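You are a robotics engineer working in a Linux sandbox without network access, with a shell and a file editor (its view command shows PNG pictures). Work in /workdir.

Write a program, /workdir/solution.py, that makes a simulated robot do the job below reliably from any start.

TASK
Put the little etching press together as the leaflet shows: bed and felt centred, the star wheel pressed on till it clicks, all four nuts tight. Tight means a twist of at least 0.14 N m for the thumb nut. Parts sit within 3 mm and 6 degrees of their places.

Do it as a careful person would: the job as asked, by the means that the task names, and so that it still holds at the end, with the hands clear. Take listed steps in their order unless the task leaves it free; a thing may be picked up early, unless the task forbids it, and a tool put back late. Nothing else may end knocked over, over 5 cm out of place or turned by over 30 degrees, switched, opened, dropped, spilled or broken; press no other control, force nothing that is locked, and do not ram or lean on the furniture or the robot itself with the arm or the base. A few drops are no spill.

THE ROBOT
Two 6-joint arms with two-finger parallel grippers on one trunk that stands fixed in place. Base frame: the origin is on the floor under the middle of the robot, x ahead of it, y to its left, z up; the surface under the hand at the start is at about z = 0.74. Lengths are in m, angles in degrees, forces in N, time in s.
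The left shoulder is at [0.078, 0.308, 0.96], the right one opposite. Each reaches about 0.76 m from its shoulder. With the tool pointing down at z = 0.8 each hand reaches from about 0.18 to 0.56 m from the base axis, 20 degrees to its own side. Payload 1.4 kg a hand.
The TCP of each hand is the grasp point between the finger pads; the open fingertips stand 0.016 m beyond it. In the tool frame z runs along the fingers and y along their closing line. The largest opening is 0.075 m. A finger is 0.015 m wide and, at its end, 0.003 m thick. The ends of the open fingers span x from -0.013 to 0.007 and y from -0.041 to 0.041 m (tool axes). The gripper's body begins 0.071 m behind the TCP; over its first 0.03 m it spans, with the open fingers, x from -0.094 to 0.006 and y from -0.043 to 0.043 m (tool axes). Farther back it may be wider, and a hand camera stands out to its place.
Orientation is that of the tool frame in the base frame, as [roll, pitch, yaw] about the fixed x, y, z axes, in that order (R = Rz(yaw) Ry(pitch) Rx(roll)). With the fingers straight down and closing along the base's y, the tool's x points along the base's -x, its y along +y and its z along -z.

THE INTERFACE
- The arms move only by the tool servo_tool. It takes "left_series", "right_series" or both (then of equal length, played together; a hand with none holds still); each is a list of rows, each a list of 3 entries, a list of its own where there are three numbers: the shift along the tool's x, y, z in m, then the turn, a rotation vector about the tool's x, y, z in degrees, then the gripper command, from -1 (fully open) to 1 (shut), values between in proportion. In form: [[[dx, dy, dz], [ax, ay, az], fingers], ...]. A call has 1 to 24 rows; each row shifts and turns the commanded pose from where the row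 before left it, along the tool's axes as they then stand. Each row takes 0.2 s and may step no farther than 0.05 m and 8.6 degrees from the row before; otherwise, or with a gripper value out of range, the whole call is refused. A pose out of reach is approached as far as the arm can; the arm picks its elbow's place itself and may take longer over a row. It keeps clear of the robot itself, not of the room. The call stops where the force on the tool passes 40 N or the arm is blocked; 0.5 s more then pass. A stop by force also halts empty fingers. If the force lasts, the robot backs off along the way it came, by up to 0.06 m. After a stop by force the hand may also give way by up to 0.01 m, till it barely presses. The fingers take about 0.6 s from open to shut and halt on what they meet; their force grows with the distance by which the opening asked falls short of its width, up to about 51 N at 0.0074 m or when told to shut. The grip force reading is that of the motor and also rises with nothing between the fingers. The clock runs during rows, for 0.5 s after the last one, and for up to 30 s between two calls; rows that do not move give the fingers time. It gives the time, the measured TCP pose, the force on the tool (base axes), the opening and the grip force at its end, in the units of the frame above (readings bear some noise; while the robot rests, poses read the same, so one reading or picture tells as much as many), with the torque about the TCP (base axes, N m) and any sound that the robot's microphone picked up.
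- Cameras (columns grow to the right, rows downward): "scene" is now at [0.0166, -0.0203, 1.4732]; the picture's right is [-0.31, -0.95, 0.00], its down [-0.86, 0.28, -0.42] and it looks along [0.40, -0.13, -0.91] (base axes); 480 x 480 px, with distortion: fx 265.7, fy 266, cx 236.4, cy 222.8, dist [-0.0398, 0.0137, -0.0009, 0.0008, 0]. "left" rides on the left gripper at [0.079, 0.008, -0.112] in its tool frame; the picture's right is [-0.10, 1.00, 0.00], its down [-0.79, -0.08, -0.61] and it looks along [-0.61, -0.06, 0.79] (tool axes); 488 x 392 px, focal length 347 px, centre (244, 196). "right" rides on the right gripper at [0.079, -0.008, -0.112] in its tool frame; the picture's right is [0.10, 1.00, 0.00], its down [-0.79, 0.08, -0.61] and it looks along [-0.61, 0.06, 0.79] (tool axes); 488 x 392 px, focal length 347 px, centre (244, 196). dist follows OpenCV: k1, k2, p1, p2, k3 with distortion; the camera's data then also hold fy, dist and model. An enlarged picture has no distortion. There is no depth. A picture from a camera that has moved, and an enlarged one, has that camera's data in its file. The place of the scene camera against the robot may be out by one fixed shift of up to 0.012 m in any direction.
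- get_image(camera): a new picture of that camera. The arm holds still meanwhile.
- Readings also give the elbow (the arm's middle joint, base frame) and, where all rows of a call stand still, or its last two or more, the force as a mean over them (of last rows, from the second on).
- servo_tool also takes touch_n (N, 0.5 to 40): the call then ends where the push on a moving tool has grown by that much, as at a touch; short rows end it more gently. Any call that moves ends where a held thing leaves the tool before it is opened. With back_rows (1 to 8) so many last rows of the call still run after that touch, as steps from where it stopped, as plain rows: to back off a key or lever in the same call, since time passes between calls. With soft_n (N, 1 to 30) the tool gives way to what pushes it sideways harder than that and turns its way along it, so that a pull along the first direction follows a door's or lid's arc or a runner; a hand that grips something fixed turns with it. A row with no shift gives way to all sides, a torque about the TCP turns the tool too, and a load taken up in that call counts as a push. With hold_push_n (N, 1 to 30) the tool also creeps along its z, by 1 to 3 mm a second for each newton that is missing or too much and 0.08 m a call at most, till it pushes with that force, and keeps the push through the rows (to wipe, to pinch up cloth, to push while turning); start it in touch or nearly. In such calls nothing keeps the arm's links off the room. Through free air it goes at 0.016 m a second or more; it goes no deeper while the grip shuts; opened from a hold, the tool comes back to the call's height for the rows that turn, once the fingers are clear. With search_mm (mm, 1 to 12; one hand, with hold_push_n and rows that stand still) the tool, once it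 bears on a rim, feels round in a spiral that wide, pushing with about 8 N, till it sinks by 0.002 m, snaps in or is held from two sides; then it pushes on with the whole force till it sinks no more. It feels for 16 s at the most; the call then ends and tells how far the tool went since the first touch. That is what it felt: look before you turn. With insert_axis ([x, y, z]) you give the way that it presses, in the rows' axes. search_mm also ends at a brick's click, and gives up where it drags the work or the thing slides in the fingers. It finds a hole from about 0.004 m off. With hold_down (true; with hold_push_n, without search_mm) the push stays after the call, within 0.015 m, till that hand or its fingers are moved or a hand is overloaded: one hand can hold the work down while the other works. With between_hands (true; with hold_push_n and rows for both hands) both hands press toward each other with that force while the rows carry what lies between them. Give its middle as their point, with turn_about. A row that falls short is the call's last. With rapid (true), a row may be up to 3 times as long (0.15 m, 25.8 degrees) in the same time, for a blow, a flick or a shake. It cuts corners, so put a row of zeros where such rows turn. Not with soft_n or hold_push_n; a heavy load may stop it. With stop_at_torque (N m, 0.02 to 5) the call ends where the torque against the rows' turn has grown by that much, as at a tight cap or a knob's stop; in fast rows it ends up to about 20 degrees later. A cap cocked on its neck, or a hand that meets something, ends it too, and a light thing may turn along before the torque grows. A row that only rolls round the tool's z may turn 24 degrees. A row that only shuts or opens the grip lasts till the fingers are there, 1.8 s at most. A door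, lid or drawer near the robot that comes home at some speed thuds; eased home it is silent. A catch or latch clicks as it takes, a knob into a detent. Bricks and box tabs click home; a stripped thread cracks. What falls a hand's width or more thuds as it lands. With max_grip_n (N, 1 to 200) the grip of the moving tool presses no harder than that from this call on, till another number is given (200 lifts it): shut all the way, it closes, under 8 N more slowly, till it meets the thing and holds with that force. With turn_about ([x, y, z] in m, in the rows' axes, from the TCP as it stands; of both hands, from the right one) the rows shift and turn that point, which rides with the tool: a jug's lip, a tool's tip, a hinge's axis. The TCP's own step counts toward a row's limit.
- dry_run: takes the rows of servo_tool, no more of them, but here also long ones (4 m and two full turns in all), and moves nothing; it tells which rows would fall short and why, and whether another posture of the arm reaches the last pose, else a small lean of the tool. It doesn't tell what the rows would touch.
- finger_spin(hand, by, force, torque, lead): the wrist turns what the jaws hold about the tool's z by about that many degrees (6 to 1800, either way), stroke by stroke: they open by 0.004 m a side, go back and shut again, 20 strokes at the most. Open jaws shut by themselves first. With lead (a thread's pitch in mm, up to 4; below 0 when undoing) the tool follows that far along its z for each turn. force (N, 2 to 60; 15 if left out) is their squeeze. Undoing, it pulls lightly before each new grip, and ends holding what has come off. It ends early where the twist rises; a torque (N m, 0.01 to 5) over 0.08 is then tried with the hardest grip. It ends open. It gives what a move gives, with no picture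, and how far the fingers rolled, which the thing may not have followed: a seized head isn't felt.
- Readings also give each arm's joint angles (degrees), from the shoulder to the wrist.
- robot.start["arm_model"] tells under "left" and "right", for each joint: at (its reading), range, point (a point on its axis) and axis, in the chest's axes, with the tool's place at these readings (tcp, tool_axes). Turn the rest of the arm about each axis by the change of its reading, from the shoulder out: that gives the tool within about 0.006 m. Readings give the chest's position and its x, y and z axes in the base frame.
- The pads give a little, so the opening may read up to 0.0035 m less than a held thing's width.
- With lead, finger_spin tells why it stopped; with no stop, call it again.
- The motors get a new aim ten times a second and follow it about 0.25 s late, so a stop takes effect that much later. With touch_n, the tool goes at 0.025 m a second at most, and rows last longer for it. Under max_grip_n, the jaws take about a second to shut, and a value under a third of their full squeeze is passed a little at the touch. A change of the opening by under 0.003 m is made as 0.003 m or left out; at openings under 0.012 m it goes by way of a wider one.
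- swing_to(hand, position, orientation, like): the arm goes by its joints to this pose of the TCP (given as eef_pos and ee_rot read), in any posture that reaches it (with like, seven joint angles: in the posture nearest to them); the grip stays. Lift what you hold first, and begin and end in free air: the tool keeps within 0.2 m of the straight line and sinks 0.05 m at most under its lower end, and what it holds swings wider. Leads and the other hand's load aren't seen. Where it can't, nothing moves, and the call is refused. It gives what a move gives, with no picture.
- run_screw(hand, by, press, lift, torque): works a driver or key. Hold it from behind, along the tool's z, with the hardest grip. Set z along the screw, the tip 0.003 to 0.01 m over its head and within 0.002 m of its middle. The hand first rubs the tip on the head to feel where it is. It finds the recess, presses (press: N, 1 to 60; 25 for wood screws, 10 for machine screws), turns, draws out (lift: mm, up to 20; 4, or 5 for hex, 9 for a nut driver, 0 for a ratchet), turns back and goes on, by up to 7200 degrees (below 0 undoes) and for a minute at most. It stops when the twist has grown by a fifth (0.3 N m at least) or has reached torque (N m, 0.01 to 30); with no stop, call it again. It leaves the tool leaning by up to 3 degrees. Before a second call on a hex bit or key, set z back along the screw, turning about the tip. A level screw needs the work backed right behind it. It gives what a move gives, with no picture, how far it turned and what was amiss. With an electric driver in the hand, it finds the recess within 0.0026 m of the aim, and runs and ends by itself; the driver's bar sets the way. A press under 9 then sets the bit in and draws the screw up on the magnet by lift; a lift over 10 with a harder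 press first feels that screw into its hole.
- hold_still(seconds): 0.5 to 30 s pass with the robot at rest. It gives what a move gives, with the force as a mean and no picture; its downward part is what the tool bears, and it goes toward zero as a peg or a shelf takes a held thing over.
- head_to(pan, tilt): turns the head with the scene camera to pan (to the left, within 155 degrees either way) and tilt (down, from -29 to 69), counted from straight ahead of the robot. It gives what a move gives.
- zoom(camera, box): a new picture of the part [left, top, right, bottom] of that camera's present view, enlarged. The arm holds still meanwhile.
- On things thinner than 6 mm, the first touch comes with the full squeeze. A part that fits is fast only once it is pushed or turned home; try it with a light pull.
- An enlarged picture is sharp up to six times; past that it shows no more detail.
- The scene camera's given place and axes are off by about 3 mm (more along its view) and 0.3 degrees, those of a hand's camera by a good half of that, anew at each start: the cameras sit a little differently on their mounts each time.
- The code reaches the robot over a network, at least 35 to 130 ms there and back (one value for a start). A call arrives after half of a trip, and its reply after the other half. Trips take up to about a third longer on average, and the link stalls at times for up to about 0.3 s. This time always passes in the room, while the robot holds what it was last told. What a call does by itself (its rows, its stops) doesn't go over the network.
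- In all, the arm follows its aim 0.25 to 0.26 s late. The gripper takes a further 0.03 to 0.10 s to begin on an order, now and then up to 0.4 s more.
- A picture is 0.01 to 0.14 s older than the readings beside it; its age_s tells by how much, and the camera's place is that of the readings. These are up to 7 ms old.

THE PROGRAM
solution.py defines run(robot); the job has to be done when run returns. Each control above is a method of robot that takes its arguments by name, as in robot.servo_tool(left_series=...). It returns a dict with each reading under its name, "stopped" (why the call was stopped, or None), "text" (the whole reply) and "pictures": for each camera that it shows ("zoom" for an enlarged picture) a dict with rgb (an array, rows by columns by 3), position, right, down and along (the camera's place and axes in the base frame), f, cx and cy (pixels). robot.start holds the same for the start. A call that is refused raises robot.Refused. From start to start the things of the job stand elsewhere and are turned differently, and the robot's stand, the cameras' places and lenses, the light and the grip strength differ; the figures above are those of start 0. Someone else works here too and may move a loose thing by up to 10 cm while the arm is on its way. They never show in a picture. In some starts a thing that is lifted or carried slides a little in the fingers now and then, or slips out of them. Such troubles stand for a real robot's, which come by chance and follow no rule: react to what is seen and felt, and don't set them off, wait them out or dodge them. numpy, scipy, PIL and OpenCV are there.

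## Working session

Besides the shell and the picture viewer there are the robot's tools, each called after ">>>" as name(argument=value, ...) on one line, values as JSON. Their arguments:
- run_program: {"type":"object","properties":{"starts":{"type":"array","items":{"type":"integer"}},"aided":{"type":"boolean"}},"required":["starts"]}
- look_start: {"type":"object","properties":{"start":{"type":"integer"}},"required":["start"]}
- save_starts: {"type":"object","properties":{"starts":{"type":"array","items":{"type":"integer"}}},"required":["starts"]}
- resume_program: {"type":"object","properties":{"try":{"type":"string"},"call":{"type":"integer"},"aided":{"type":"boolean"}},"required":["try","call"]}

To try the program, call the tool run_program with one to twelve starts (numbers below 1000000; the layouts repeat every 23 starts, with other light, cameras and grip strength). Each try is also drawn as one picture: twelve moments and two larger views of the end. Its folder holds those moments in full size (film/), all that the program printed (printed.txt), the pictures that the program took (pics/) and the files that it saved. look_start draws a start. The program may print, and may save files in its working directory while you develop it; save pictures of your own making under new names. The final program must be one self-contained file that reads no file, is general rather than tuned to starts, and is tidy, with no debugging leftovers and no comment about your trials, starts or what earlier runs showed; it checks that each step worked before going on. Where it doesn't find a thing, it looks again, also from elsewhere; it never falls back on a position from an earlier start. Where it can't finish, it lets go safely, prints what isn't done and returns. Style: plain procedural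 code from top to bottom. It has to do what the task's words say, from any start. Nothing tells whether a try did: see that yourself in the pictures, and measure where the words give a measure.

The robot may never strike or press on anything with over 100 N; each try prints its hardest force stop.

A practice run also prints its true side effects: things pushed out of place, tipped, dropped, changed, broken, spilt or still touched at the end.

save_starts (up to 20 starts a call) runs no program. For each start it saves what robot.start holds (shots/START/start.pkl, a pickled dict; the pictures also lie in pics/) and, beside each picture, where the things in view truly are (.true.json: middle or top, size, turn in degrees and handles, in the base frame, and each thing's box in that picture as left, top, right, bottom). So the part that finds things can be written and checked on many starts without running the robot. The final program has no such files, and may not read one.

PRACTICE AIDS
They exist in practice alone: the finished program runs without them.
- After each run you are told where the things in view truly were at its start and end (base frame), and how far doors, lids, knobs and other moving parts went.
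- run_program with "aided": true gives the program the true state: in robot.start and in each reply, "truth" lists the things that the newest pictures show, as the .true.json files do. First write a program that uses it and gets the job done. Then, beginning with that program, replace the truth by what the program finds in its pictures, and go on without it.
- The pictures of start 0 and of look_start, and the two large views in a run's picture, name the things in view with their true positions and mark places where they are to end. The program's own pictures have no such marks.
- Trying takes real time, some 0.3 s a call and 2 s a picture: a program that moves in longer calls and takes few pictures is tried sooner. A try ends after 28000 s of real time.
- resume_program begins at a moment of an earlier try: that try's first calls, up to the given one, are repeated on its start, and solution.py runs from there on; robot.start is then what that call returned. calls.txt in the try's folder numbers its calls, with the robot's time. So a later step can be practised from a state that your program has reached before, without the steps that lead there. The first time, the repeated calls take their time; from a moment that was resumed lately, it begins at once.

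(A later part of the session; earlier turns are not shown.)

```bash
cd /workdir; ls; wc -l src/*; cat src/10_geometry.py src/20_parts.py
```

```text
build.py
dev
mont.py
pics
runs
shots
solution.py
src
start0
  213 src/10_geometry.py
  103 src/20_parts.py
   63 src/30_arm.py
  166 src/40_filter.py
  211 src/50_vision.py
  312 src/55_find.py
  215 src/60_motion.py
 1283 total
"""Put the little etching press together.

Every part has a model made of convex pieces. The models' edges are fitted to the pictures, and one Kalman
filter keeps the poses of all parts together with the errors of both arms and of all cameras. Grasps and paths
are planned against the same models. Lengths are in mm and angles in degrees, except in the calls to the robot.
"""
import functools
import itertools

import cv2
import numpy as np
from scipy.spatial import ConvexHull
from scipy.spatial.transform import Rotation

cv2.setNumThreads(1)
RAD = np.pi / 180
X, Y, Z = np.eye(3)


class Record:
    """Just some named values."""

    def __init__(self, **values):
        self.__dict__.update(values)


class Trouble(Exception):
    """A step did not work out."""


# ---------------------------------------------------------------- poses

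def norm(v):
    return np.linalg.norm(v, axis=-1)


def unit(v):
    v = np.asarray(v, float)
    return v / np.maximum(norm(v), 1e-12)[..., None]


def shift(v):
    """The pose (or poses) of a pure translation."""
    v = np.asarray(v, float)
    T = np.zeros(v.shape[:-1] + (4, 4)) + np.eye(4)
    T[..., :3, 3] = v
    return T


def turn(axis, angle=1.0):
    """The pose (or poses) of a pure rotation by the rotation vector axis * angle."""
    v = np.asarray(angle, float)[..., None] * np.asarray(axis, float)
    T = shift(np.zeros(v.shape))
    T[..., :3, :3] = Rotation.from_rotvec(v.reshape(-1, 3), degrees=True).as_matrix().reshape(v.shape + (3,))
    return T


def frame(origin, x, y, z):
    T = shift(origin + 0 * x + 0 * y + 0 * z)
    T[..., :3, 0], T[..., :3, 1], T[..., :3, 2] = x, y, z
    return T


def inverse(T):
    back = np.zeros(T.shape) + np.eye(4)
    back[..., :3, :3] = np.swapaxes(T[..., :3, :3], -1, -2)
    back[..., :3, 3:] = -back[..., :3, :3] @ T[..., :3, 3:]
    return back


def apply(T, points):
    """Points (n by 3) carried by a pose, or by each of many poses."""
    return points @ np.swapaxes(T[..., :3, :3], -1, -2) + T[..., None, :3, 3]


def spot(T, point=(0, 0, 0)):
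    """Where a point given in a frame lies."""
    return T[..., :3, :3] @ np.asarray(point, float) + T[..., :3, 3]


def nudge(T, step):
    """A pose shifted by step[:3] and turned about its own origin by step[3:], both in the outer axes."""
    moved = turn(step[..., 3:]) @ T
    moved[..., :3, 3] = T[..., :3, 3] + step[..., :3]
    return moved


def between(A, B):
    """The step that nudges pose A to pose B."""
    rotation = Rotation.from_matrix(B[..., :3, :3] @ np.swapaxes(A[..., :3, :3], -1, -2))
    return np.concatenate([B[..., :3, 3] - A[..., :3, 3], rotation.as_rotvec(degrees=True)], axis=-1)


def angle_between(a, b):
    return np.arccos(np.clip((unit(a) * unit(b)).sum(-1), -1, 1)) / RAD


def swing(a, b):
    """The shortest rotation vector that takes direction a to direction b."""
    return unit(np.cross(a, b)) * angle_between(a, b)[..., None]


def across(d):
    """Two unit vectors at right angles to d."""
    a = unit(np.cross(d, Z if abs(d[2]) < 0.9 else X))
    return a, np.cross(d, a)


# ---------------------------------------------------------------- shapes

def prism(outline, low, high, axis=2):
    order = ([2, 0, 1], [0, 2, 1], [0, 1, 2])[axis]
    A, B = (np.array([[a, b, c] for a, b in outline], float)[:, order] for c in (low, high))
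    return loft(A, B)


def loft(A, B):
    """The convex piece between two polygons with matching corners."""
    A, B = np.asarray(A, float), np.asarray(B, float)
    lines = [(P[i - 1], P[i]) for P in (A, B) for i in range(len(P))] + list(zip(A, B))
    return dict(lines=lines, ribs=lines, corners=np.r_[A, B])


def box(x0, x1, y0, y1, z0, z1):
    return prism([(x0, y0), (x1, y0), (x1, y1), (x0, y1)], z0, z1)


def circle(centre, axis, radius, count):
    """Points round a circle, and its tangents there."""
    a, b = across(axis)
    t = np.arange(count)[:, None] * 2 * np.pi / count
    return centre + radius * (a * np.cos(t) + b * np.sin(t)), b * np.cos(t) - a * np.sin(t)


def rod(a, b, radius):
    a, b = np.array(a, float), np.array(b, float)
    axis, count = unit(b - a), 6 if radius < 5 else 12
    A, B = (circle(end, axis, radius, count)[0] for end in (a, b))
    return dict(rods=[(a, b, radius)], rings=[(a, axis, radius), (b, axis, radius)], corners=np.r_[A, B],
                ribs=list(zip(A, B))[::2 if radius < 8 else 1])


def ring(centre, axis, radius):
    """The rim of a hole."""
    return dict(rings=[(np.array(centre, float), axis, radius)])


def ball(centre, radius):
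    centre = np.array(centre, float)
    return dict(balls=[(centre, radius)], corners=np.concatenate([circle(centre, d, radius, 8)[0] for d in (X, Y, Z)]))


def along(a, b, step):
    count = max(1, round(norm(b - a) / step))
    return a + (b - a) * ((np.arange(count) + 0.5) / count)[:, None]


def make_shape(pieces, step=1.0):
    """Gather what is needed to draw a shape's edges (sampled every step) and to measure distances to it."""
    def gather(key):
        return [item for piece in pieces for item in piece.get(key, [])]

    edges = [(along(a, b, step), unit(b - a)) for a, b in gather('lines')]
    edges += [circle(c, d, r, max(10, round(2 * np.pi * r / step))) for c, d, r in gather('rings')]
    hulls = [ConvexHull(piece['corners']).equations for piece in pieces if 'corners' in piece]
    hulls = [planes[np.unique(planes.round(4) + 0, axis=0, return_index=True)[1]] for planes in hulls]
    corners = np.unique(np.array(gather('corners')).round(3), axis=0)
    probes = np.concatenate([corners] + [along(a, b, 5) for a, b in gather('ribs')])
    return Record(points=np.concatenate([p for p, _ in edges]), step=step,
                  tangents=np.concatenate([d + 0 * p for p, d in edges]), rods=gather('rods'), balls=gather('balls'),
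                  hulls=hulls, planes=np.concatenate(hulls), starts=np.cumsum([0] + [len(h) for h in hulls[:-1]]),
                  solids=[piece['corners'] for piece in pieces if 'corners' in piece], corners=corners,
                  probes=probes, low=corners.min(0), high=corners.max(0), radius=norm(corners).max())


def outline(shape, eye):
    """Points and tangents of all edges of a shape, with the contours of its round pieces as seen from eye."""
    points, tangents = [shape.points], [shape.tangents]
    for a, b, radius in shape.rods:
        axis = unit(b - a)
        to_eye = eye - a - axis * ((eye - a) @ axis)
        k, out = min(radius / max(norm(to_eye), 1e-6), 0.99), unit(to_eye)
        for side in (1, -1):
            offset = radius * (out * k + side * np.cross(axis, out) * np.sqrt(1 - k * k))
            points.append(along(a, b, shape.step) + offset)
            tangents.append(axis + 0 * points[-1])
    for centre, radius in shape.balls:
        p, t = circle(centre, unit(eye - centre), radius, round(2 * np.pi * radius / shape.step))
        points.append(p)
        tangents.append(t)
    return np.concatenate(points), np.concatenate(tangents)


def hidden(shape, points, eye, slack=0.12):
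    """Whether the shape, shrunk by slack, lies between eye and each point."""
    planes = shape.planes
    at_eye = planes[:, :3] @ eye + planes[:, 3] + slack
    fall = at_eye - (points @ planes[:, :3].T + planes[:, 3] + slack)
    cut = at_eye / np.where(np.abs(fall) < 1e-9, 1e-9, fall)
    entering = fall > -1e-9
    enter = np.maximum.reduceat(np.where(entering, cut, 0), shape.starts, axis=1)
    leave = np.minimum.reduceat(np.where(entering, 1, cut), shape.starts, axis=1)
    return (np.maximum(enter, 0) < np.minimum(leave, 1)).any(1)


def gap(shape, points, most=30.0):
    """The distance of points from a shape (below 0 inside it), up to most."""
    result = np.full(points.shape[:-1], most)
    near = ((points > shape.low - most) & (points < shape.high + most)).all(-1)
    if near.any():
        close = points[near].T
        result[near] = np.min([(h[:, :3] @ close + h[:, 3:]).max(0) for h in shape.hulls], axis=0).clip(max=most)
    return result


# ---------------------------------------------------------------- the parts

TABLE = 740.0
BOARD = 9.0
SLEEPER = 8.0
ROD_TOP = 155.0
SIGNS = (1, -1)
RODS = [(28 * sx, 38 * sy) for sx in SIGNS for sy in SIGNS]


def base_pieces():
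    """Origin under the middle of the plate; the red mark is on the side of -y."""
    pieces = [box(-105, 105, -50, 50, 0, 12), box(-30, 30, -52, -50, 2.5, 10.5)]
    pieces += [rod([x, y, 12], [x, y, ROD_TOP], 2.6) for x, y in RODS]
    for x, y in itertools.product((78, -78), (35, -35)):
        pieces.append(box(x - 8.5, x + 8.5, y - 4.6, y + 4.6, 12, 58))
        for s in SIGNS:
            prong = [(x + s * 3.5, 58), (x + s * 8.5, 58), (x + s * 8.5, 68), (x + s * 5.5, 68), (x + s * 3.5, 65)]
            pieces.append(prism(prong, y - 4.6, y + 4.6, axis=1))
    return pieces


def cheek_pieces():
    pieces = [box(-6.5, 6.5, -8, 8, 0, 35)]
    for s in SIGNS:
        column = [(s * 6.5, 0), (s * 39, 0), (s * 39, 112), (s * 8.5, 112), (s * 6.5, 109)]
        pieces += [prism(column, -8, 8, axis=1), ring([s * 28, 0, 112], Z, 3.4), ring([s * 28, 0, 0], Z, 3.4)]
    return pieces


def roller_pieces(*lengths):
    return [rod([0, a, 0], [0, b, 0], radius) for a, b, radius in lengths]


def wheel_pieces():
    """Origin at the mouth of the hub's hole."""
    pieces = [rod([0, 0, 0], [0, 0, 32], 11)]
    for d in (X, Y, -X, -Y):
        pieces += [rod(10.7 * d + 16 * Z, 41 * d + 16 * Z, 3), ball(46 * d + 16 * Z, 6)]
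    return pieces


def block_pieces():
    return [box(-6, 6, -8, 8, -14, 14), box(-10, 10, 8.7, 11.5, -4, 14), box(-10, 10, -11.5, -8.7, -4, 14)]


def bridge_pieces():
    return [box(-39, 39, -8, 8, -5, 5)] + [ring([x, 0, z], Z, 3.4) for x in (28, -28) for z in (5, -5)]


def nut_pieces():
    corners = [(12 * np.cos(a), 12 * np.sin(a)) for a in np.arange(12) * 30 * RAD]
    body = prism(corners, -7, 7)
    body.update(lines=body['lines'][:24], rods=[(-7 * Z, 7 * Z, 11.95)])
    return [body, ring([0, 0, 7], Z, 3.1), ring([0, 0, -7], Z, 3.1)]


SHAPES = dict(
    base=make_shape(base_pieces(), 2),
    cheek=make_shape(cheek_pieces(), 1.5),
    guide=make_shape(roller_pieces((-29, 29, 7), (-41, -29, 3), (29, 41, 3))),
    drive=make_shape(roller_pieces((-29, 29, 15), (-58, -29, 6), (29, 47, 6), (-70, -58, 4))),
    wheel=make_shape(wheel_pieces()),
    bed=make_shape([box(-100, 100, -28, 28, -5, 5)], 1.5),
    felt=make_shape([box(-70, 70, -27, 27, -2.5, 2.5)], 1.5),
    top=make_shape(roller_pieces((-29, 29, 15), (-47, -29, 6), (29, 47, 6))),
    block=make_shape(block_pieces(), 0.7),
    bridge=make_shape(bridge_pieces()),
    nut=make_shape(nut_pieces(), 0.7))

# The places of the parts in the frame of the base.
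SEATS = dict(
    cheek=[shift([0, y, 12]) for y in (38, -38)],
    guide=[shift([x, 0, 61]) for x in (78, -78)],
    drive=[shift([0, 0, 53])],
    wheel=[shift([0, -58, 53]) @ turn(X, 90)],
    bed=[shift([0, 0, 73])],
    felt=[shift([0, 0, 80.5])],
    top=[shift([0, 0, 98])],
    block=[shift([0, y, 118]) for y in (38, -38)],
    bridge=[shift([0, y, 137]) for y in (38, -38)],
    nut=[shift([x, y, 149]) for x, y in RODS])

# Height of a finger along the tool's z, its extent in x there and its thickness.
FINGER = [(16, -5, 7, 3), (6, -14, 7.4, 5.5), (-12, -27, 8, 10.5), (-30, -42, 9, 17), (-44, -60, 9.5, 22),
          (-55, -94, 10, 30), (-68, -94, 10, 30)]
WIDEST = 75.0


@functools.cache
def gripper_shape(opening):
    """The gripper with its camera in the tool's frame, for an opening in whole mm."""
    pieces = [box(-94, 19, -50, 50, -88, -68), box(-88, -68, -15, 15, -109, -88),
              rod([-44, 0, -88], [-44, 0, -200], 31), box(-13, 80, -14, 14, -128, -108),
              box(72, 107, -26, 26, -141, -115)]
    for s in SIGNS:
        inner = s * opening / 2
        slices = [[(x0, inner, z), (x1, inner, z), (x1, inner + s * t, z), (x0, inner + s * t, z)]
                  for z, x0, x1, t in FINGER]
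        pieces += [loft(a, b) for a, b in zip(slices, slices[1:])]
    return make_shape(pieces, 20)
```

```bash
cd /workdir; cat src/30_arm.py src/40_filter.py
```

```text
# ---------------------------------------------------------------- the arms' geometry

SHOULDER = np.array([60, 300, 960.])
UPPER_ARM, FOREARM, WRIST, HAND = 264, np.array([-60, 0, 245.]), 74, np.array([44, 0, 166.2])
STRAIGHT = np.arctan2(-FOREARM[0], FOREARM[2]) / RAD
LOWEST = np.array([-100, -88, STRAIGHT, -88, -88, -118])
HIGHEST = np.array([100, 118, 175, 88, 88, 118])
JOINT_AXES = np.array([Z, Y, Y, Y, X, Z])


def links(arm, u):
    """The frames of the six joints and of the tool for joint angles u."""
    offsets = [SHOULDER * [1, arm.side, 1], 20 * X, UPPER_ARM * Z, FOREARM, WRIST * Z, 0 * Z]
    T, frames = np.eye(4), []
    for j, offset in enumerate(offsets):
        T = T @ shift(offset) @ turn(JOINT_AXES[j], u[..., j])
        frames.append(T)
    return frames + [T @ shift(HAND)]


def forward(arm, u):
    return links(arm, u)[-1]


def solve(arm, T):
    """The joint angles for tool poses; the elbow's angle falls below STRAIGHT where the pose is too far."""
    w = spot(T, -HAND) - SHOULDER * [1, arm.side, 1]
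    heading = np.arctan2(w[..., 1], w[..., 0]) / RAD
    M = turn(Z, -heading) @ T
    pitch = np.arctan2(M[..., 0, 2], M[..., 2, 2])
    out = np.hypot(w[..., 0], w[..., 1]) - 20 - WRIST * np.sin(pitch)
    up = w[..., 2] - WRIST * np.cos(pitch)
    forearm = norm(FOREARM)
    cosine = (out ** 2 + up ** 2 - UPPER_ARM ** 2 - forearm ** 2) / (2 * UPPER_ARM * forearm)
    bend = np.arccos(np.clip(cosine, -1, 1))
    shoulder = (np.arctan2(out, up) - np.arctan2(forearm * np.sin(bend), UPPER_ARM + forearm * np.cos(bend))) / RAD
    elbow = STRAIGHT + bend / RAD - 100 * np.maximum(cosine - 1, 0)
    return np.stack([heading, shoulder, elbow, (pitch / RAD - shoulder - elbow + 180) % 360 - 180,
                     np.arcsin(np.clip(-M[..., 1, 2], -1, 1)) / RAD, np.arctan2(M[..., 1, 0], M[..., 1, 1]) / RAD], -1)


def gravity_load(arm, u):
    """Roughly the torque (N m) that the arm's own weight puts on each joint."""
    frames = links(arm, u)
    at = [spot(T) for T in frames]
    weights = [(1, 12, (at[1] + at[2]) / 2), (2, 9, (at[2] + at[3]) / 2), (3, 4.5, spot(frames[3], [-40, 0, 52])),
               (4, 4, at[4]), (5, 6.5, spot(frames[6], [-44, 0, -90]))]
    torques = [sum((np.cross(centre - at[j], -weight * Z) * (frames[j][..., :3, :3] @ JOINT_AXES[j])).sum(-1)
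                   for link, weight, centre in weights if link >= j) for j in range(6)]
    return np.stack(torques, -1) / 1000


LIMBS = [(1, make_shape([rod([0, 0, -60], [0, 0, UPPER_ARM + 30], 48)], 50)),
         (2, make_shape([rod([-50, 0, -20], FOREARM + 30 * Z, 48)], 50)),
         (3, make_shape([rod([-25, 0, -30], [-25, 0, WRIST + 25], 52)], 50))]


def limbs(arm, u):
    """The shapes of the upper arm, forearm and wrist, with their poses."""
    frames = links(arm, u)
    return [(shape, frames[j]) for j, shape in LIMBS]


# ---------------------------------------------------------------- what is known, and how well

world = Record(robot=None, cov=np.zeros((0, 0)), bodies=[], parts=[], fixtures=[], boards=[], arms=[], scene=None,
               base=None, table=None)

USUAL_LOAD = np.array([0, 9, 5, 0.4, 0, 0])
PLAY = np.array([0.17, 0.06, 0.04, 0.05, 0.1, 0.08])
WANDER = np.array([0.05, 0.07, 0.07, 0.1, 0.1, 0.1])


def claim(sigmas):
    """Add unknowns with these standard deviations to the filter and return their indices."""
    count = len(world.cov)
    world.cov = np.pad(world.cov, (0, len(sigmas)))
    world.cov[count:, count:] = np.diag(np.square(sigmas))
    return slice(count, count + len(sigmas))


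def six(mm, degrees):
    """Standard deviations of a pose; each argument is one number, or a pair for level and upright."""
    return np.concatenate([np.broadcast_to(v, 2)[[0, 0, 1]] for v in (mm, degrees)]).astype(float)


def add_body(T, sigmas, on=None, **more):
    """A rigid body with pose T in the frame of what it is on: an arm, another body or (None) the room."""
    body = Record(T=T, on=on, slot=claim(sigmas), **more)
    world.bodies.append(body)
    return body


def is_arm(thing):
    return hasattr(thing, 'side')


def error_terms(arm, u, play):
    """A joint is off by a constant, by its sag, by its play and by a wandering rest: the four factors."""
    return np.stack([1 + 0 * u, gravity_load(arm, u) - USUAL_LOAD, play + 0 * u, 1 + 0 * u], axis=-2)


def joint_error(arm, u, play=0):
    return (error_terms(arm, u, play) * arm.error).sum(-2)


def true_joints(arm):
    return arm.read + joint_error(arm, arm.read, arm.play)


def where(thing):
    """The pose of a body, or of an arm's tool, in the room."""
    if thing is None:
        return np.eye(4)
    return thing.tool if is_arm(thing) else where(thing.on) @ thing.T


def both(R):
    return np.kron(np.eye(2), R[:3, :3])


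def sway(thing, point):
    """How a point riding on a thing shifts and turns with each unknown of the filter."""
    J = np.zeros((6, len(world.cov)))
    if thing is None:
        return J
    if is_arm(thing):
        frames = links(thing, true_joints(thing))
        axes = [T[:3, :3] @ axis for T, axis in zip(frames, JOINT_AXES)]
        screws = np.array([np.r_[np.cross(a, point - spot(T)) * RAD, a] for T, a in zip(frames, axes)]).T
        J[:, thing.slot] = np.hstack([screws * term for term in error_terms(thing, thing.read, thing.play)])
        return J
    lever = np.eye(6)
    lever[:3, 3:] = np.cross(np.eye(3), point - spot(where(thing))).T * RAD
    J[:, thing.slot] = lever @ both(where(thing.on))
    return J + sway(thing.on, point)


def absorb(H, information, pull):
    """Kalman update with a measurement of H @ unknowns, given by its information matrix and vector."""
    cross = world.cov @ H.T
    gain = cross @ np.linalg.inv(np.eye(len(H)) + information @ H @ cross)
    change = gain @ pull
    world.cov = world.cov - gain @ information @ cross.T
    world.cov = (world.cov + world.cov.T) / 2
    for body in world.bodies:
        body.T = nudge(body.T, change[body.slot])
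    for arm in world.arms:
        arm.error += change[arm.slot].reshape(4, 6)
        arm.tool = forward(arm, true_joints(arm))


def assume(body, T, sigmas):
    """Take it as measured that a body has the pose T on what it is on."""
    H = np.eye(len(world.cov))[body.slot]
    absorb(H, np.diag(sigmas ** -2.0), between(body.T, T) / sigmas ** 2)


def loosen(body, sigmas):
    """Allow for the body having moved."""
    world.cov[body.slot, body.slot] += np.diag(np.square(sigmas))


def attach(body, holder):
    """From now on the body rides on holder."""
    T = where(body)
    F = both(where(holder)).T @ (sway(body, spot(T)) - sway(holder, spot(T)))
    rows = F @ world.cov
    rows[:, body.slot] = rows @ F.T
    world.cov[body.slot, :], world.cov[:, body.slot] = rows, rows.T
    body.T, body.on = inverse(where(holder)) @ T, holder


def restart(body, T, sigmas, holder=None):
    """Forget where a body was, and begin anew from a pose in the room."""
    world.cov[body.slot, :] = world.cov[:, body.slot] = 0
    body.T, body.on = inverse(where(holder)) @ T, holder
    loosen(body, sigmas)


def note_joints(arm, u):
    """Follow the arm to new joint readings."""
    change = u - arm.read
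    play = np.clip(arm.play + change / PLAY, -1, 1)
    keep = np.exp(-np.abs(change).max() / 25)
    rest = slice(arm.slot.stop - 6, arm.slot.stop)
    world.cov[rest, :] *= keep
    world.cov[:, rest] *= keep
    world.cov[rest, rest] += np.diag((1 - keep ** 2) * WANDER ** 2 + (0.15 * PLAY * (play - arm.play)) ** 2)
    arm.error[3] *= keep
    arm.read, arm.play = u, play
    arm.tool = forward(arm, true_joints(arm))


def tool_reading(reply, arm):
    T = shift(np.array(reply[arm.name + '_eef_pos']) * 1000)
    T[:3, :3] = Rotation.from_euler('xyz', reply[arm.name + '_ee_rot'], degrees=True).as_matrix()
    return T


def camera_reading(picture):
    U, _, V = np.linalg.svd(np.c_[picture['right'], picture['down'], picture['along']])
    return frame(np.array(picture['position']) * 1000, *(U @ V).T)


def add_camera(name, picture, T, sigmas, on=None):
    height, width = picture['rgb'].shape[:2]
    return add_body(T, sigmas, on, name=name, given=T, size=np.array([width, height]), f=picture['f'],
                    centre=np.array([picture['cx'], picture['cy']]), barrel=picture.get('dist', [0, 0])[:2])


def wake(robot):
    """Set up the arms and cameras from the first readings."""
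    world.robot = robot
    pictures = robot.start['pictures']
    world.scene = add_camera('scene', pictures['scene'], camera_reading(pictures['scene']), six(7, 0.4))
    for name, side in (('left', 1), ('right', -1)):
        sigmas = np.r_[2, 2.5, 2, 3, 1.5, 2.5, 0, 0.25, 0.25, 0.3, 0.3, 0.3, 0.04 + 0 * PLAY, WANDER]
        arm = Record(name=name, side=side, slot=claim(sigmas), error=np.zeros((4, 6)), play=np.zeros(6), load=None,
                     opening=robot.start[name + '_opening'] * 1000, fingers=-1.0, force=np.zeros(3))
        arm.error[2] = -PLAY
        arm.aim = tool_reading(robot.start, arm)
        arm.read = solve(arm, arm.aim)
        arm.tool = arm.aim
        arm.camera = add_camera(name, pictures[name], inverse(arm.aim) @ camera_reading(pictures[name]),
                                six(1.5, 0.25), arm)
        world.arms.append(arm)
```

```bash
cd /workdir; cat src/50_vision.py
```

```text
# ---------------------------------------------------------------- fitting models to pictures

def pixels(view, points):
    """Where points given in the camera's frame lie in a view."""
    return points[..., :2] / np.maximum(points[..., 2:], 1) * view.f + view.centre


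def make_view(camera, rgb, f, centre):
    return Record(camera=camera, rgb=rgb, f=f, centre=np.array(centre), size=np.array(rgb.shape[1::-1]),
                  smooth=cv2.GaussianBlur(rgb.astype(np.float32), (0, 0), 0.8))


def zoom(camera, low, high, most=6):
    """An enlarged view of at least this box of the camera's picture."""
    share = np.clip(((high - low) / camera.size).max(), 1 / most, 1)
    half = camera.size * share / 2
    middle = np.clip((low + high) / 2, half, camera.size - half)
    box_ = np.r_[middle - half, middle + half].clip(0, np.tile(camera.size, 2))
    picture = world.robot.zoom(camera=camera.name, box=box_.tolist())['pictures']['zoom']
    if camera.on is not None:
        note_joints(camera.on, solve(camera.on, camera_reading(picture) @ inverse(camera.given)))
    return make_view(camera, picture['rgb'], picture['f'], (picture['cx'], picture['cy']))


def plain_pixels(camera, points):
    """Where points of the room lie in a camera's own picture, with the lens's distortion."""
    seen = apply(inverse(where(camera)), points)
    flat = (seen[:, :2] / np.maximum(seen[:, 2:], 1)).clip(-1.2, 1.2)
    r2 = (flat ** 2).sum(1, keepdims=True)
    return flat * (1 + camera.barrel[0] * r2 + camera.barrel[1] * r2 ** 2) * camera.f + camera.centre


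def zoom_on(camera, points, margin=8.0):
    """An enlarged view of points of the room, with a margin in mm around them."""
    uv = plain_pixels(camera, points)
    pad = margin * camera.f / norm(points - spot(where(camera))).min()
    return zoom(camera, (uv.min(0) - pad).clip(0, camera.size), (uv.max(0) + pad).clip(0, camera.size),
                6 if camera.on is None else 4)


def screens(part):
    """All that may hide a part from a camera: shapes, their poses and how much to shrink them by."""
    things = [(board.shape, where(board), 2.5) for board in world.boards]
    things += [(body.shape, where(body), 0.12) for body in world.parts if body is not part and body.found]
    things += [(gripper_shape(round(arm.opening)), arm.tool, -0.6) for arm in world.arms]
    return things + [(limb, T, 0) for arm in world.arms for limb, T in limbs(arm, true_joints(arm))]


def in_sight(points, eye, things):
    """Which points of the room none of the things hides from eye."""
    clear = np.ones(len(points), bool)
    if not len(points):
        return clear
    middle = points.mean(0)
    spread, way = norm(points - middle).max(), unit(middle - eye)
    for shape, T, slack in things:
        centre = spot(T, (shape.low + shape.high) / 2) - eye
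        off = norm(centre - way * np.clip(centre @ way, 0, norm(middle - eye)))
        if off < spread + norm(shape.high - shape.low) / 2 and clear.any():
            back = inverse(T)
            clear[clear] = ~hidden(shape, apply(back, points[clear]), spot(back, eye), slack)
    return clear


def edge_samples(shape, T, view, C, things):
    """The visible edge points of a shape at T from a camera at C, with their pixels, normals and weights."""
    eye = spot(inverse(T), spot(C))
    points, tangents = outline(shape, eye)
    M = inverse(C) @ T
    seen = apply(M, points)
    uv = pixels(view, seen)
    keep = np.flatnonzero((seen[:, 2] > 20) & ((uv > 3) & (uv < view.size - 4)).all(1))
    keep = keep[~hidden(shape, points[keep], eye)]
    keep = keep[in_sight(apply(T, points[keep]), spot(C), things)]
    way = (pixels(view, apply(M, points[keep] + 0.1 * tangents[keep])) - uv[keep]) * 10
    return Record(points=points[keep], uv=uv[keep], normals=unit(way)[:, ::-1] * [-1, 1],
                  weights=np.minimum(1, norm(way) * shape.step / 3))


def edge_slopes(samples, T, view, C):
    """How far each sample moves along its normal for a nudge of the shape."""
    room = apply(T, samples.points)
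    seen = apply(inverse(C), room)
    slope = np.c_[samples.normals, -(samples.normals * seen[:, :2]).sum(1) / seen[:, 2]] * view.f / seen[:, 2:]
    slope = slope @ C[:3, :3].T
    return np.c_[slope, np.cross(room - spot(T), slope) * RAD], pixels(view, seen)


def nearby_edges(view, samples, reach):
    """The four strongest edges of the picture along each sample's normal: their offsets and strengths (0 to 1)."""
    steps = np.arange(-reach - 2, reach + 3, dtype=np.float32)
    profile = 0
    for aside in (-1.5, 0, 1.5):
        start = samples.uv - 0.5 + samples.normals[:, ::-1] * [aside, -aside]
        grid = (start[:, None] + samples.normals[:, None] * steps[:, None]).astype(np.float32)
        profile = profile + cv2.remap(view.smooth, grid, None, cv2.INTER_LINEAR, borderMode=cv2.BORDER_REPLICATE)
    slope = norm(profile[:, 2:] - profile[:, :-2]) / 6
    a, b, c = slope[:, :-2], slope[:, 1:-1], slope[:, 2:]
    peaks = np.where((b > a) & (b >= c), b, 0)
    offsets = (steps[2:-2] + 0.5 * (a - c) / np.minimum(a - 2 * b + c, -1e-6)) * (peaks > 0)
    best = np.argsort(-peaks, axis=1)[:, :4]
    peaks = np.take_along_axis(peaks, best, 1)
    return np.take_along_axis(offsets, best, 1), peaks ** 2 / (peaks ** 2 + 4.0 ** 2)


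def likely_shifts(view, samples, reach, count):
    """The shifts (pixels) within reach at which the samples lie best on edges of their own direction."""
    low = (samples.uv.min(0) - reach - 4).clip(0).astype(int) // 2 * 2
    high = np.minimum(samples.uv.max(0) + reach + 4, view.size).astype(int) // 2 * 2
    small = cv2.resize(view.smooth[low[1]:high[1], low[0]:high[0]], None, fx=0.5, fy=0.5, interpolation=cv2.INTER_AREA)
    gx, gy = cv2.Sobel(small, -1, 1, 0) / 8, cv2.Sobel(small, -1, 0, 1) / 8
    r = int(reach / 2)
    bins = np.round(np.arctan2(samples.normals[:, 1], samples.normals[:, 0]) / np.pi * 8).astype(int) % 8
    cells = np.round((samples.uv - low) / 2 - 0.5).astype(int)
    votes = np.zeros((2 * r + 1, 2 * r + 1), np.float32)
    for b in np.unique(bins):
        c, s = np.cos(b * np.pi / 8), np.sin(b * np.pi / 8)
        head_on, aside = ((gx * c + gy * s) ** 2).sum(2), ((gy * c - gx * s) ** 2).sum(2)
        match = cv2.GaussianBlur((head_on / (head_on + 4 * aside + 25)).astype(np.float32), (0, 0), 1)
        match = cv2.copyMakeBorder(match, r, r + 2, r, r + 2, cv2.BORDER_CONSTANT, value=0.1)
        for (u, v), weight in zip(cells[bins == b], samples.weights[bins == b]):
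            votes += weight * match[v:v + 2 * r + 1, u:u + 2 * r + 1]
    peaks = np.argwhere(votes == cv2.dilate(votes, np.ones((5, 5), np.uint8)))
    return (peaks[np.argsort(-votes[tuple(peaks.T)])[:count], ::-1] - r) * 2.0


def settle(shape, T, step, view, C, things, prior, doubt):
    """Refine the nudge that lays a shape on the picture's edges, from about doubt pixels off."""
    stages = [(20, (8, 6, 4, 3)), (10, (3, 2.5, 2, 1.5)), (5, (1.5, 1, 1, 0.8))]
    for reach, widths in stages[0 if doubt > 3.5 else 1:]:
        samples = edge_samples(shape, nudge(T, step), view, C, things)
        if samples.weights.sum() < 8:
            return Record(score=0.0, amount=0.0)
        offsets, strengths = nearby_edges(view, samples, reach)
        for width in np.repeat(widths, 2):
            J, uv = edge_slopes(samples, nudge(T, step), view, C)
            misses = offsets - ((uv - samples.uv) * samples.normals).sum(1, keepdims=True)
            shares = strengths * np.exp(-0.5 * (misses / width) ** 2)
            shares /= shares.sum(1, keepdims=True) + 0.15
            information = J.T @ (J * (shares.sum(1) * samples.weights / width ** 2)[:, None])
            pull = J.T @ ((shares * misses).sum(1) * samples.weights / width ** 2) + information @ step
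            step = np.linalg.solve(information + prior, pull)
    amount = samples.weights.sum()
    return Record(score=shares.sum(1) @ samples.weights / amount, amount=amount, step=step, information=information,
                  pull=pull, surprise=np.sqrt(step @ prior @ step), T=nudge(T, step))


def fit(shape, T, cov, view, things, tries=3):
    """The best fit of a shape expected at T with the covariance cov; its score runs from 0 to about 0.85."""
    C = where(view.camera)
    samples = edge_samples(shape, T, view, C, things)
    if samples.weights.sum() < 8:
        return Record(score=0.0, amount=0.0)
    cov = cov + 1e-4 * np.eye(6)
    prior = np.linalg.inv(cov)
    J = edge_slopes(samples, T, view, C)[0]
    doubt = np.sqrt(np.percentile(((J @ cov) * J).sum(1), 90))
    starts = [np.zeros(6)]
    if doubt > 3.5:
        shifts = likely_shifts(view, samples, min(3 * doubt, 150), tries)
        starts = [np.linalg.solve(J.T @ J / 100 + prior, J.T @ (samples.normals @ s) / 100) for s in shifts]
    fits = [settle(shape, T, step, view, C, things, prior, doubt) for step in starts]
    return max(fits, key=lambda found: found.score and found.score - 0.002 * found.surprise ** 2)


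def relative_sway(thing, camera, point):
    return sway(thing, point) - sway(camera, point)


def learn(part, view, found):
    """Update the filter with a fit; say whether the change was small enough to be taken at its word."""
    T, C = where(part), where(view.camera)
    way = spot(T, (part.shape.low + part.shape.high) / 2) - spot(C)
    rough = 0.1 * max(norm(found.step[3:]), norm(found.step[:3]) / 5) * (view.camera.on is not None)
    rough *= rough > 0.2
    floor = np.diag(six(0.0004 * norm(way) + 4 * rough, 0.1 + 4 / part.shape.radius + rough) ** 2)
    floor[:3, :3] += np.outer(way, way) * 0.003 ** 2
    damp = np.linalg.inv(np.eye(6) + found.information @ floor)
    absorb(relative_sway(part, view.camera, spot(T)), damp @ found.information, damp @ found.pull)
    return not rough


def try_fit(part, view, extra=np.zeros(6)):
    """Fit a part where it is expected, with extra standard deviations allowed for its pose."""
    T = where(part)
    H = relative_sway(part, view.camera, spot(T))
    R = both(where(part.on))
    return fit(part.shape, T, H @ world.cov @ H.T + R @ np.diag(extra ** 2) @ R.T, view, screens(part))


def sight(part, view, least=0.5):
    """Fit a part to a view and, if it is there, learn from it."""
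    for _ in range(3):
        found = part.last = try_fit(part, view)
        if found.score < least or found.surprise > 6:
            return False
        if learn(part, view, found):
            break
    return True


def look(camera, parts, points=None, margin=8.0):
    """Take an enlarged picture of some parts (or of the points given) and return those that were seen in it."""
    if points is None:
        points = np.concatenate([apply(where(part), part.shape.corners) for part in parts])
    H = relative_sway(parts[0], camera, points.mean(0))
    view = zoom_on(camera, points, margin + 2 * np.sqrt(np.diag(H @ world.cov @ H.T)[:3].max()))
    world.view = view
    return [part for part in parts if sight(part, view)]
```

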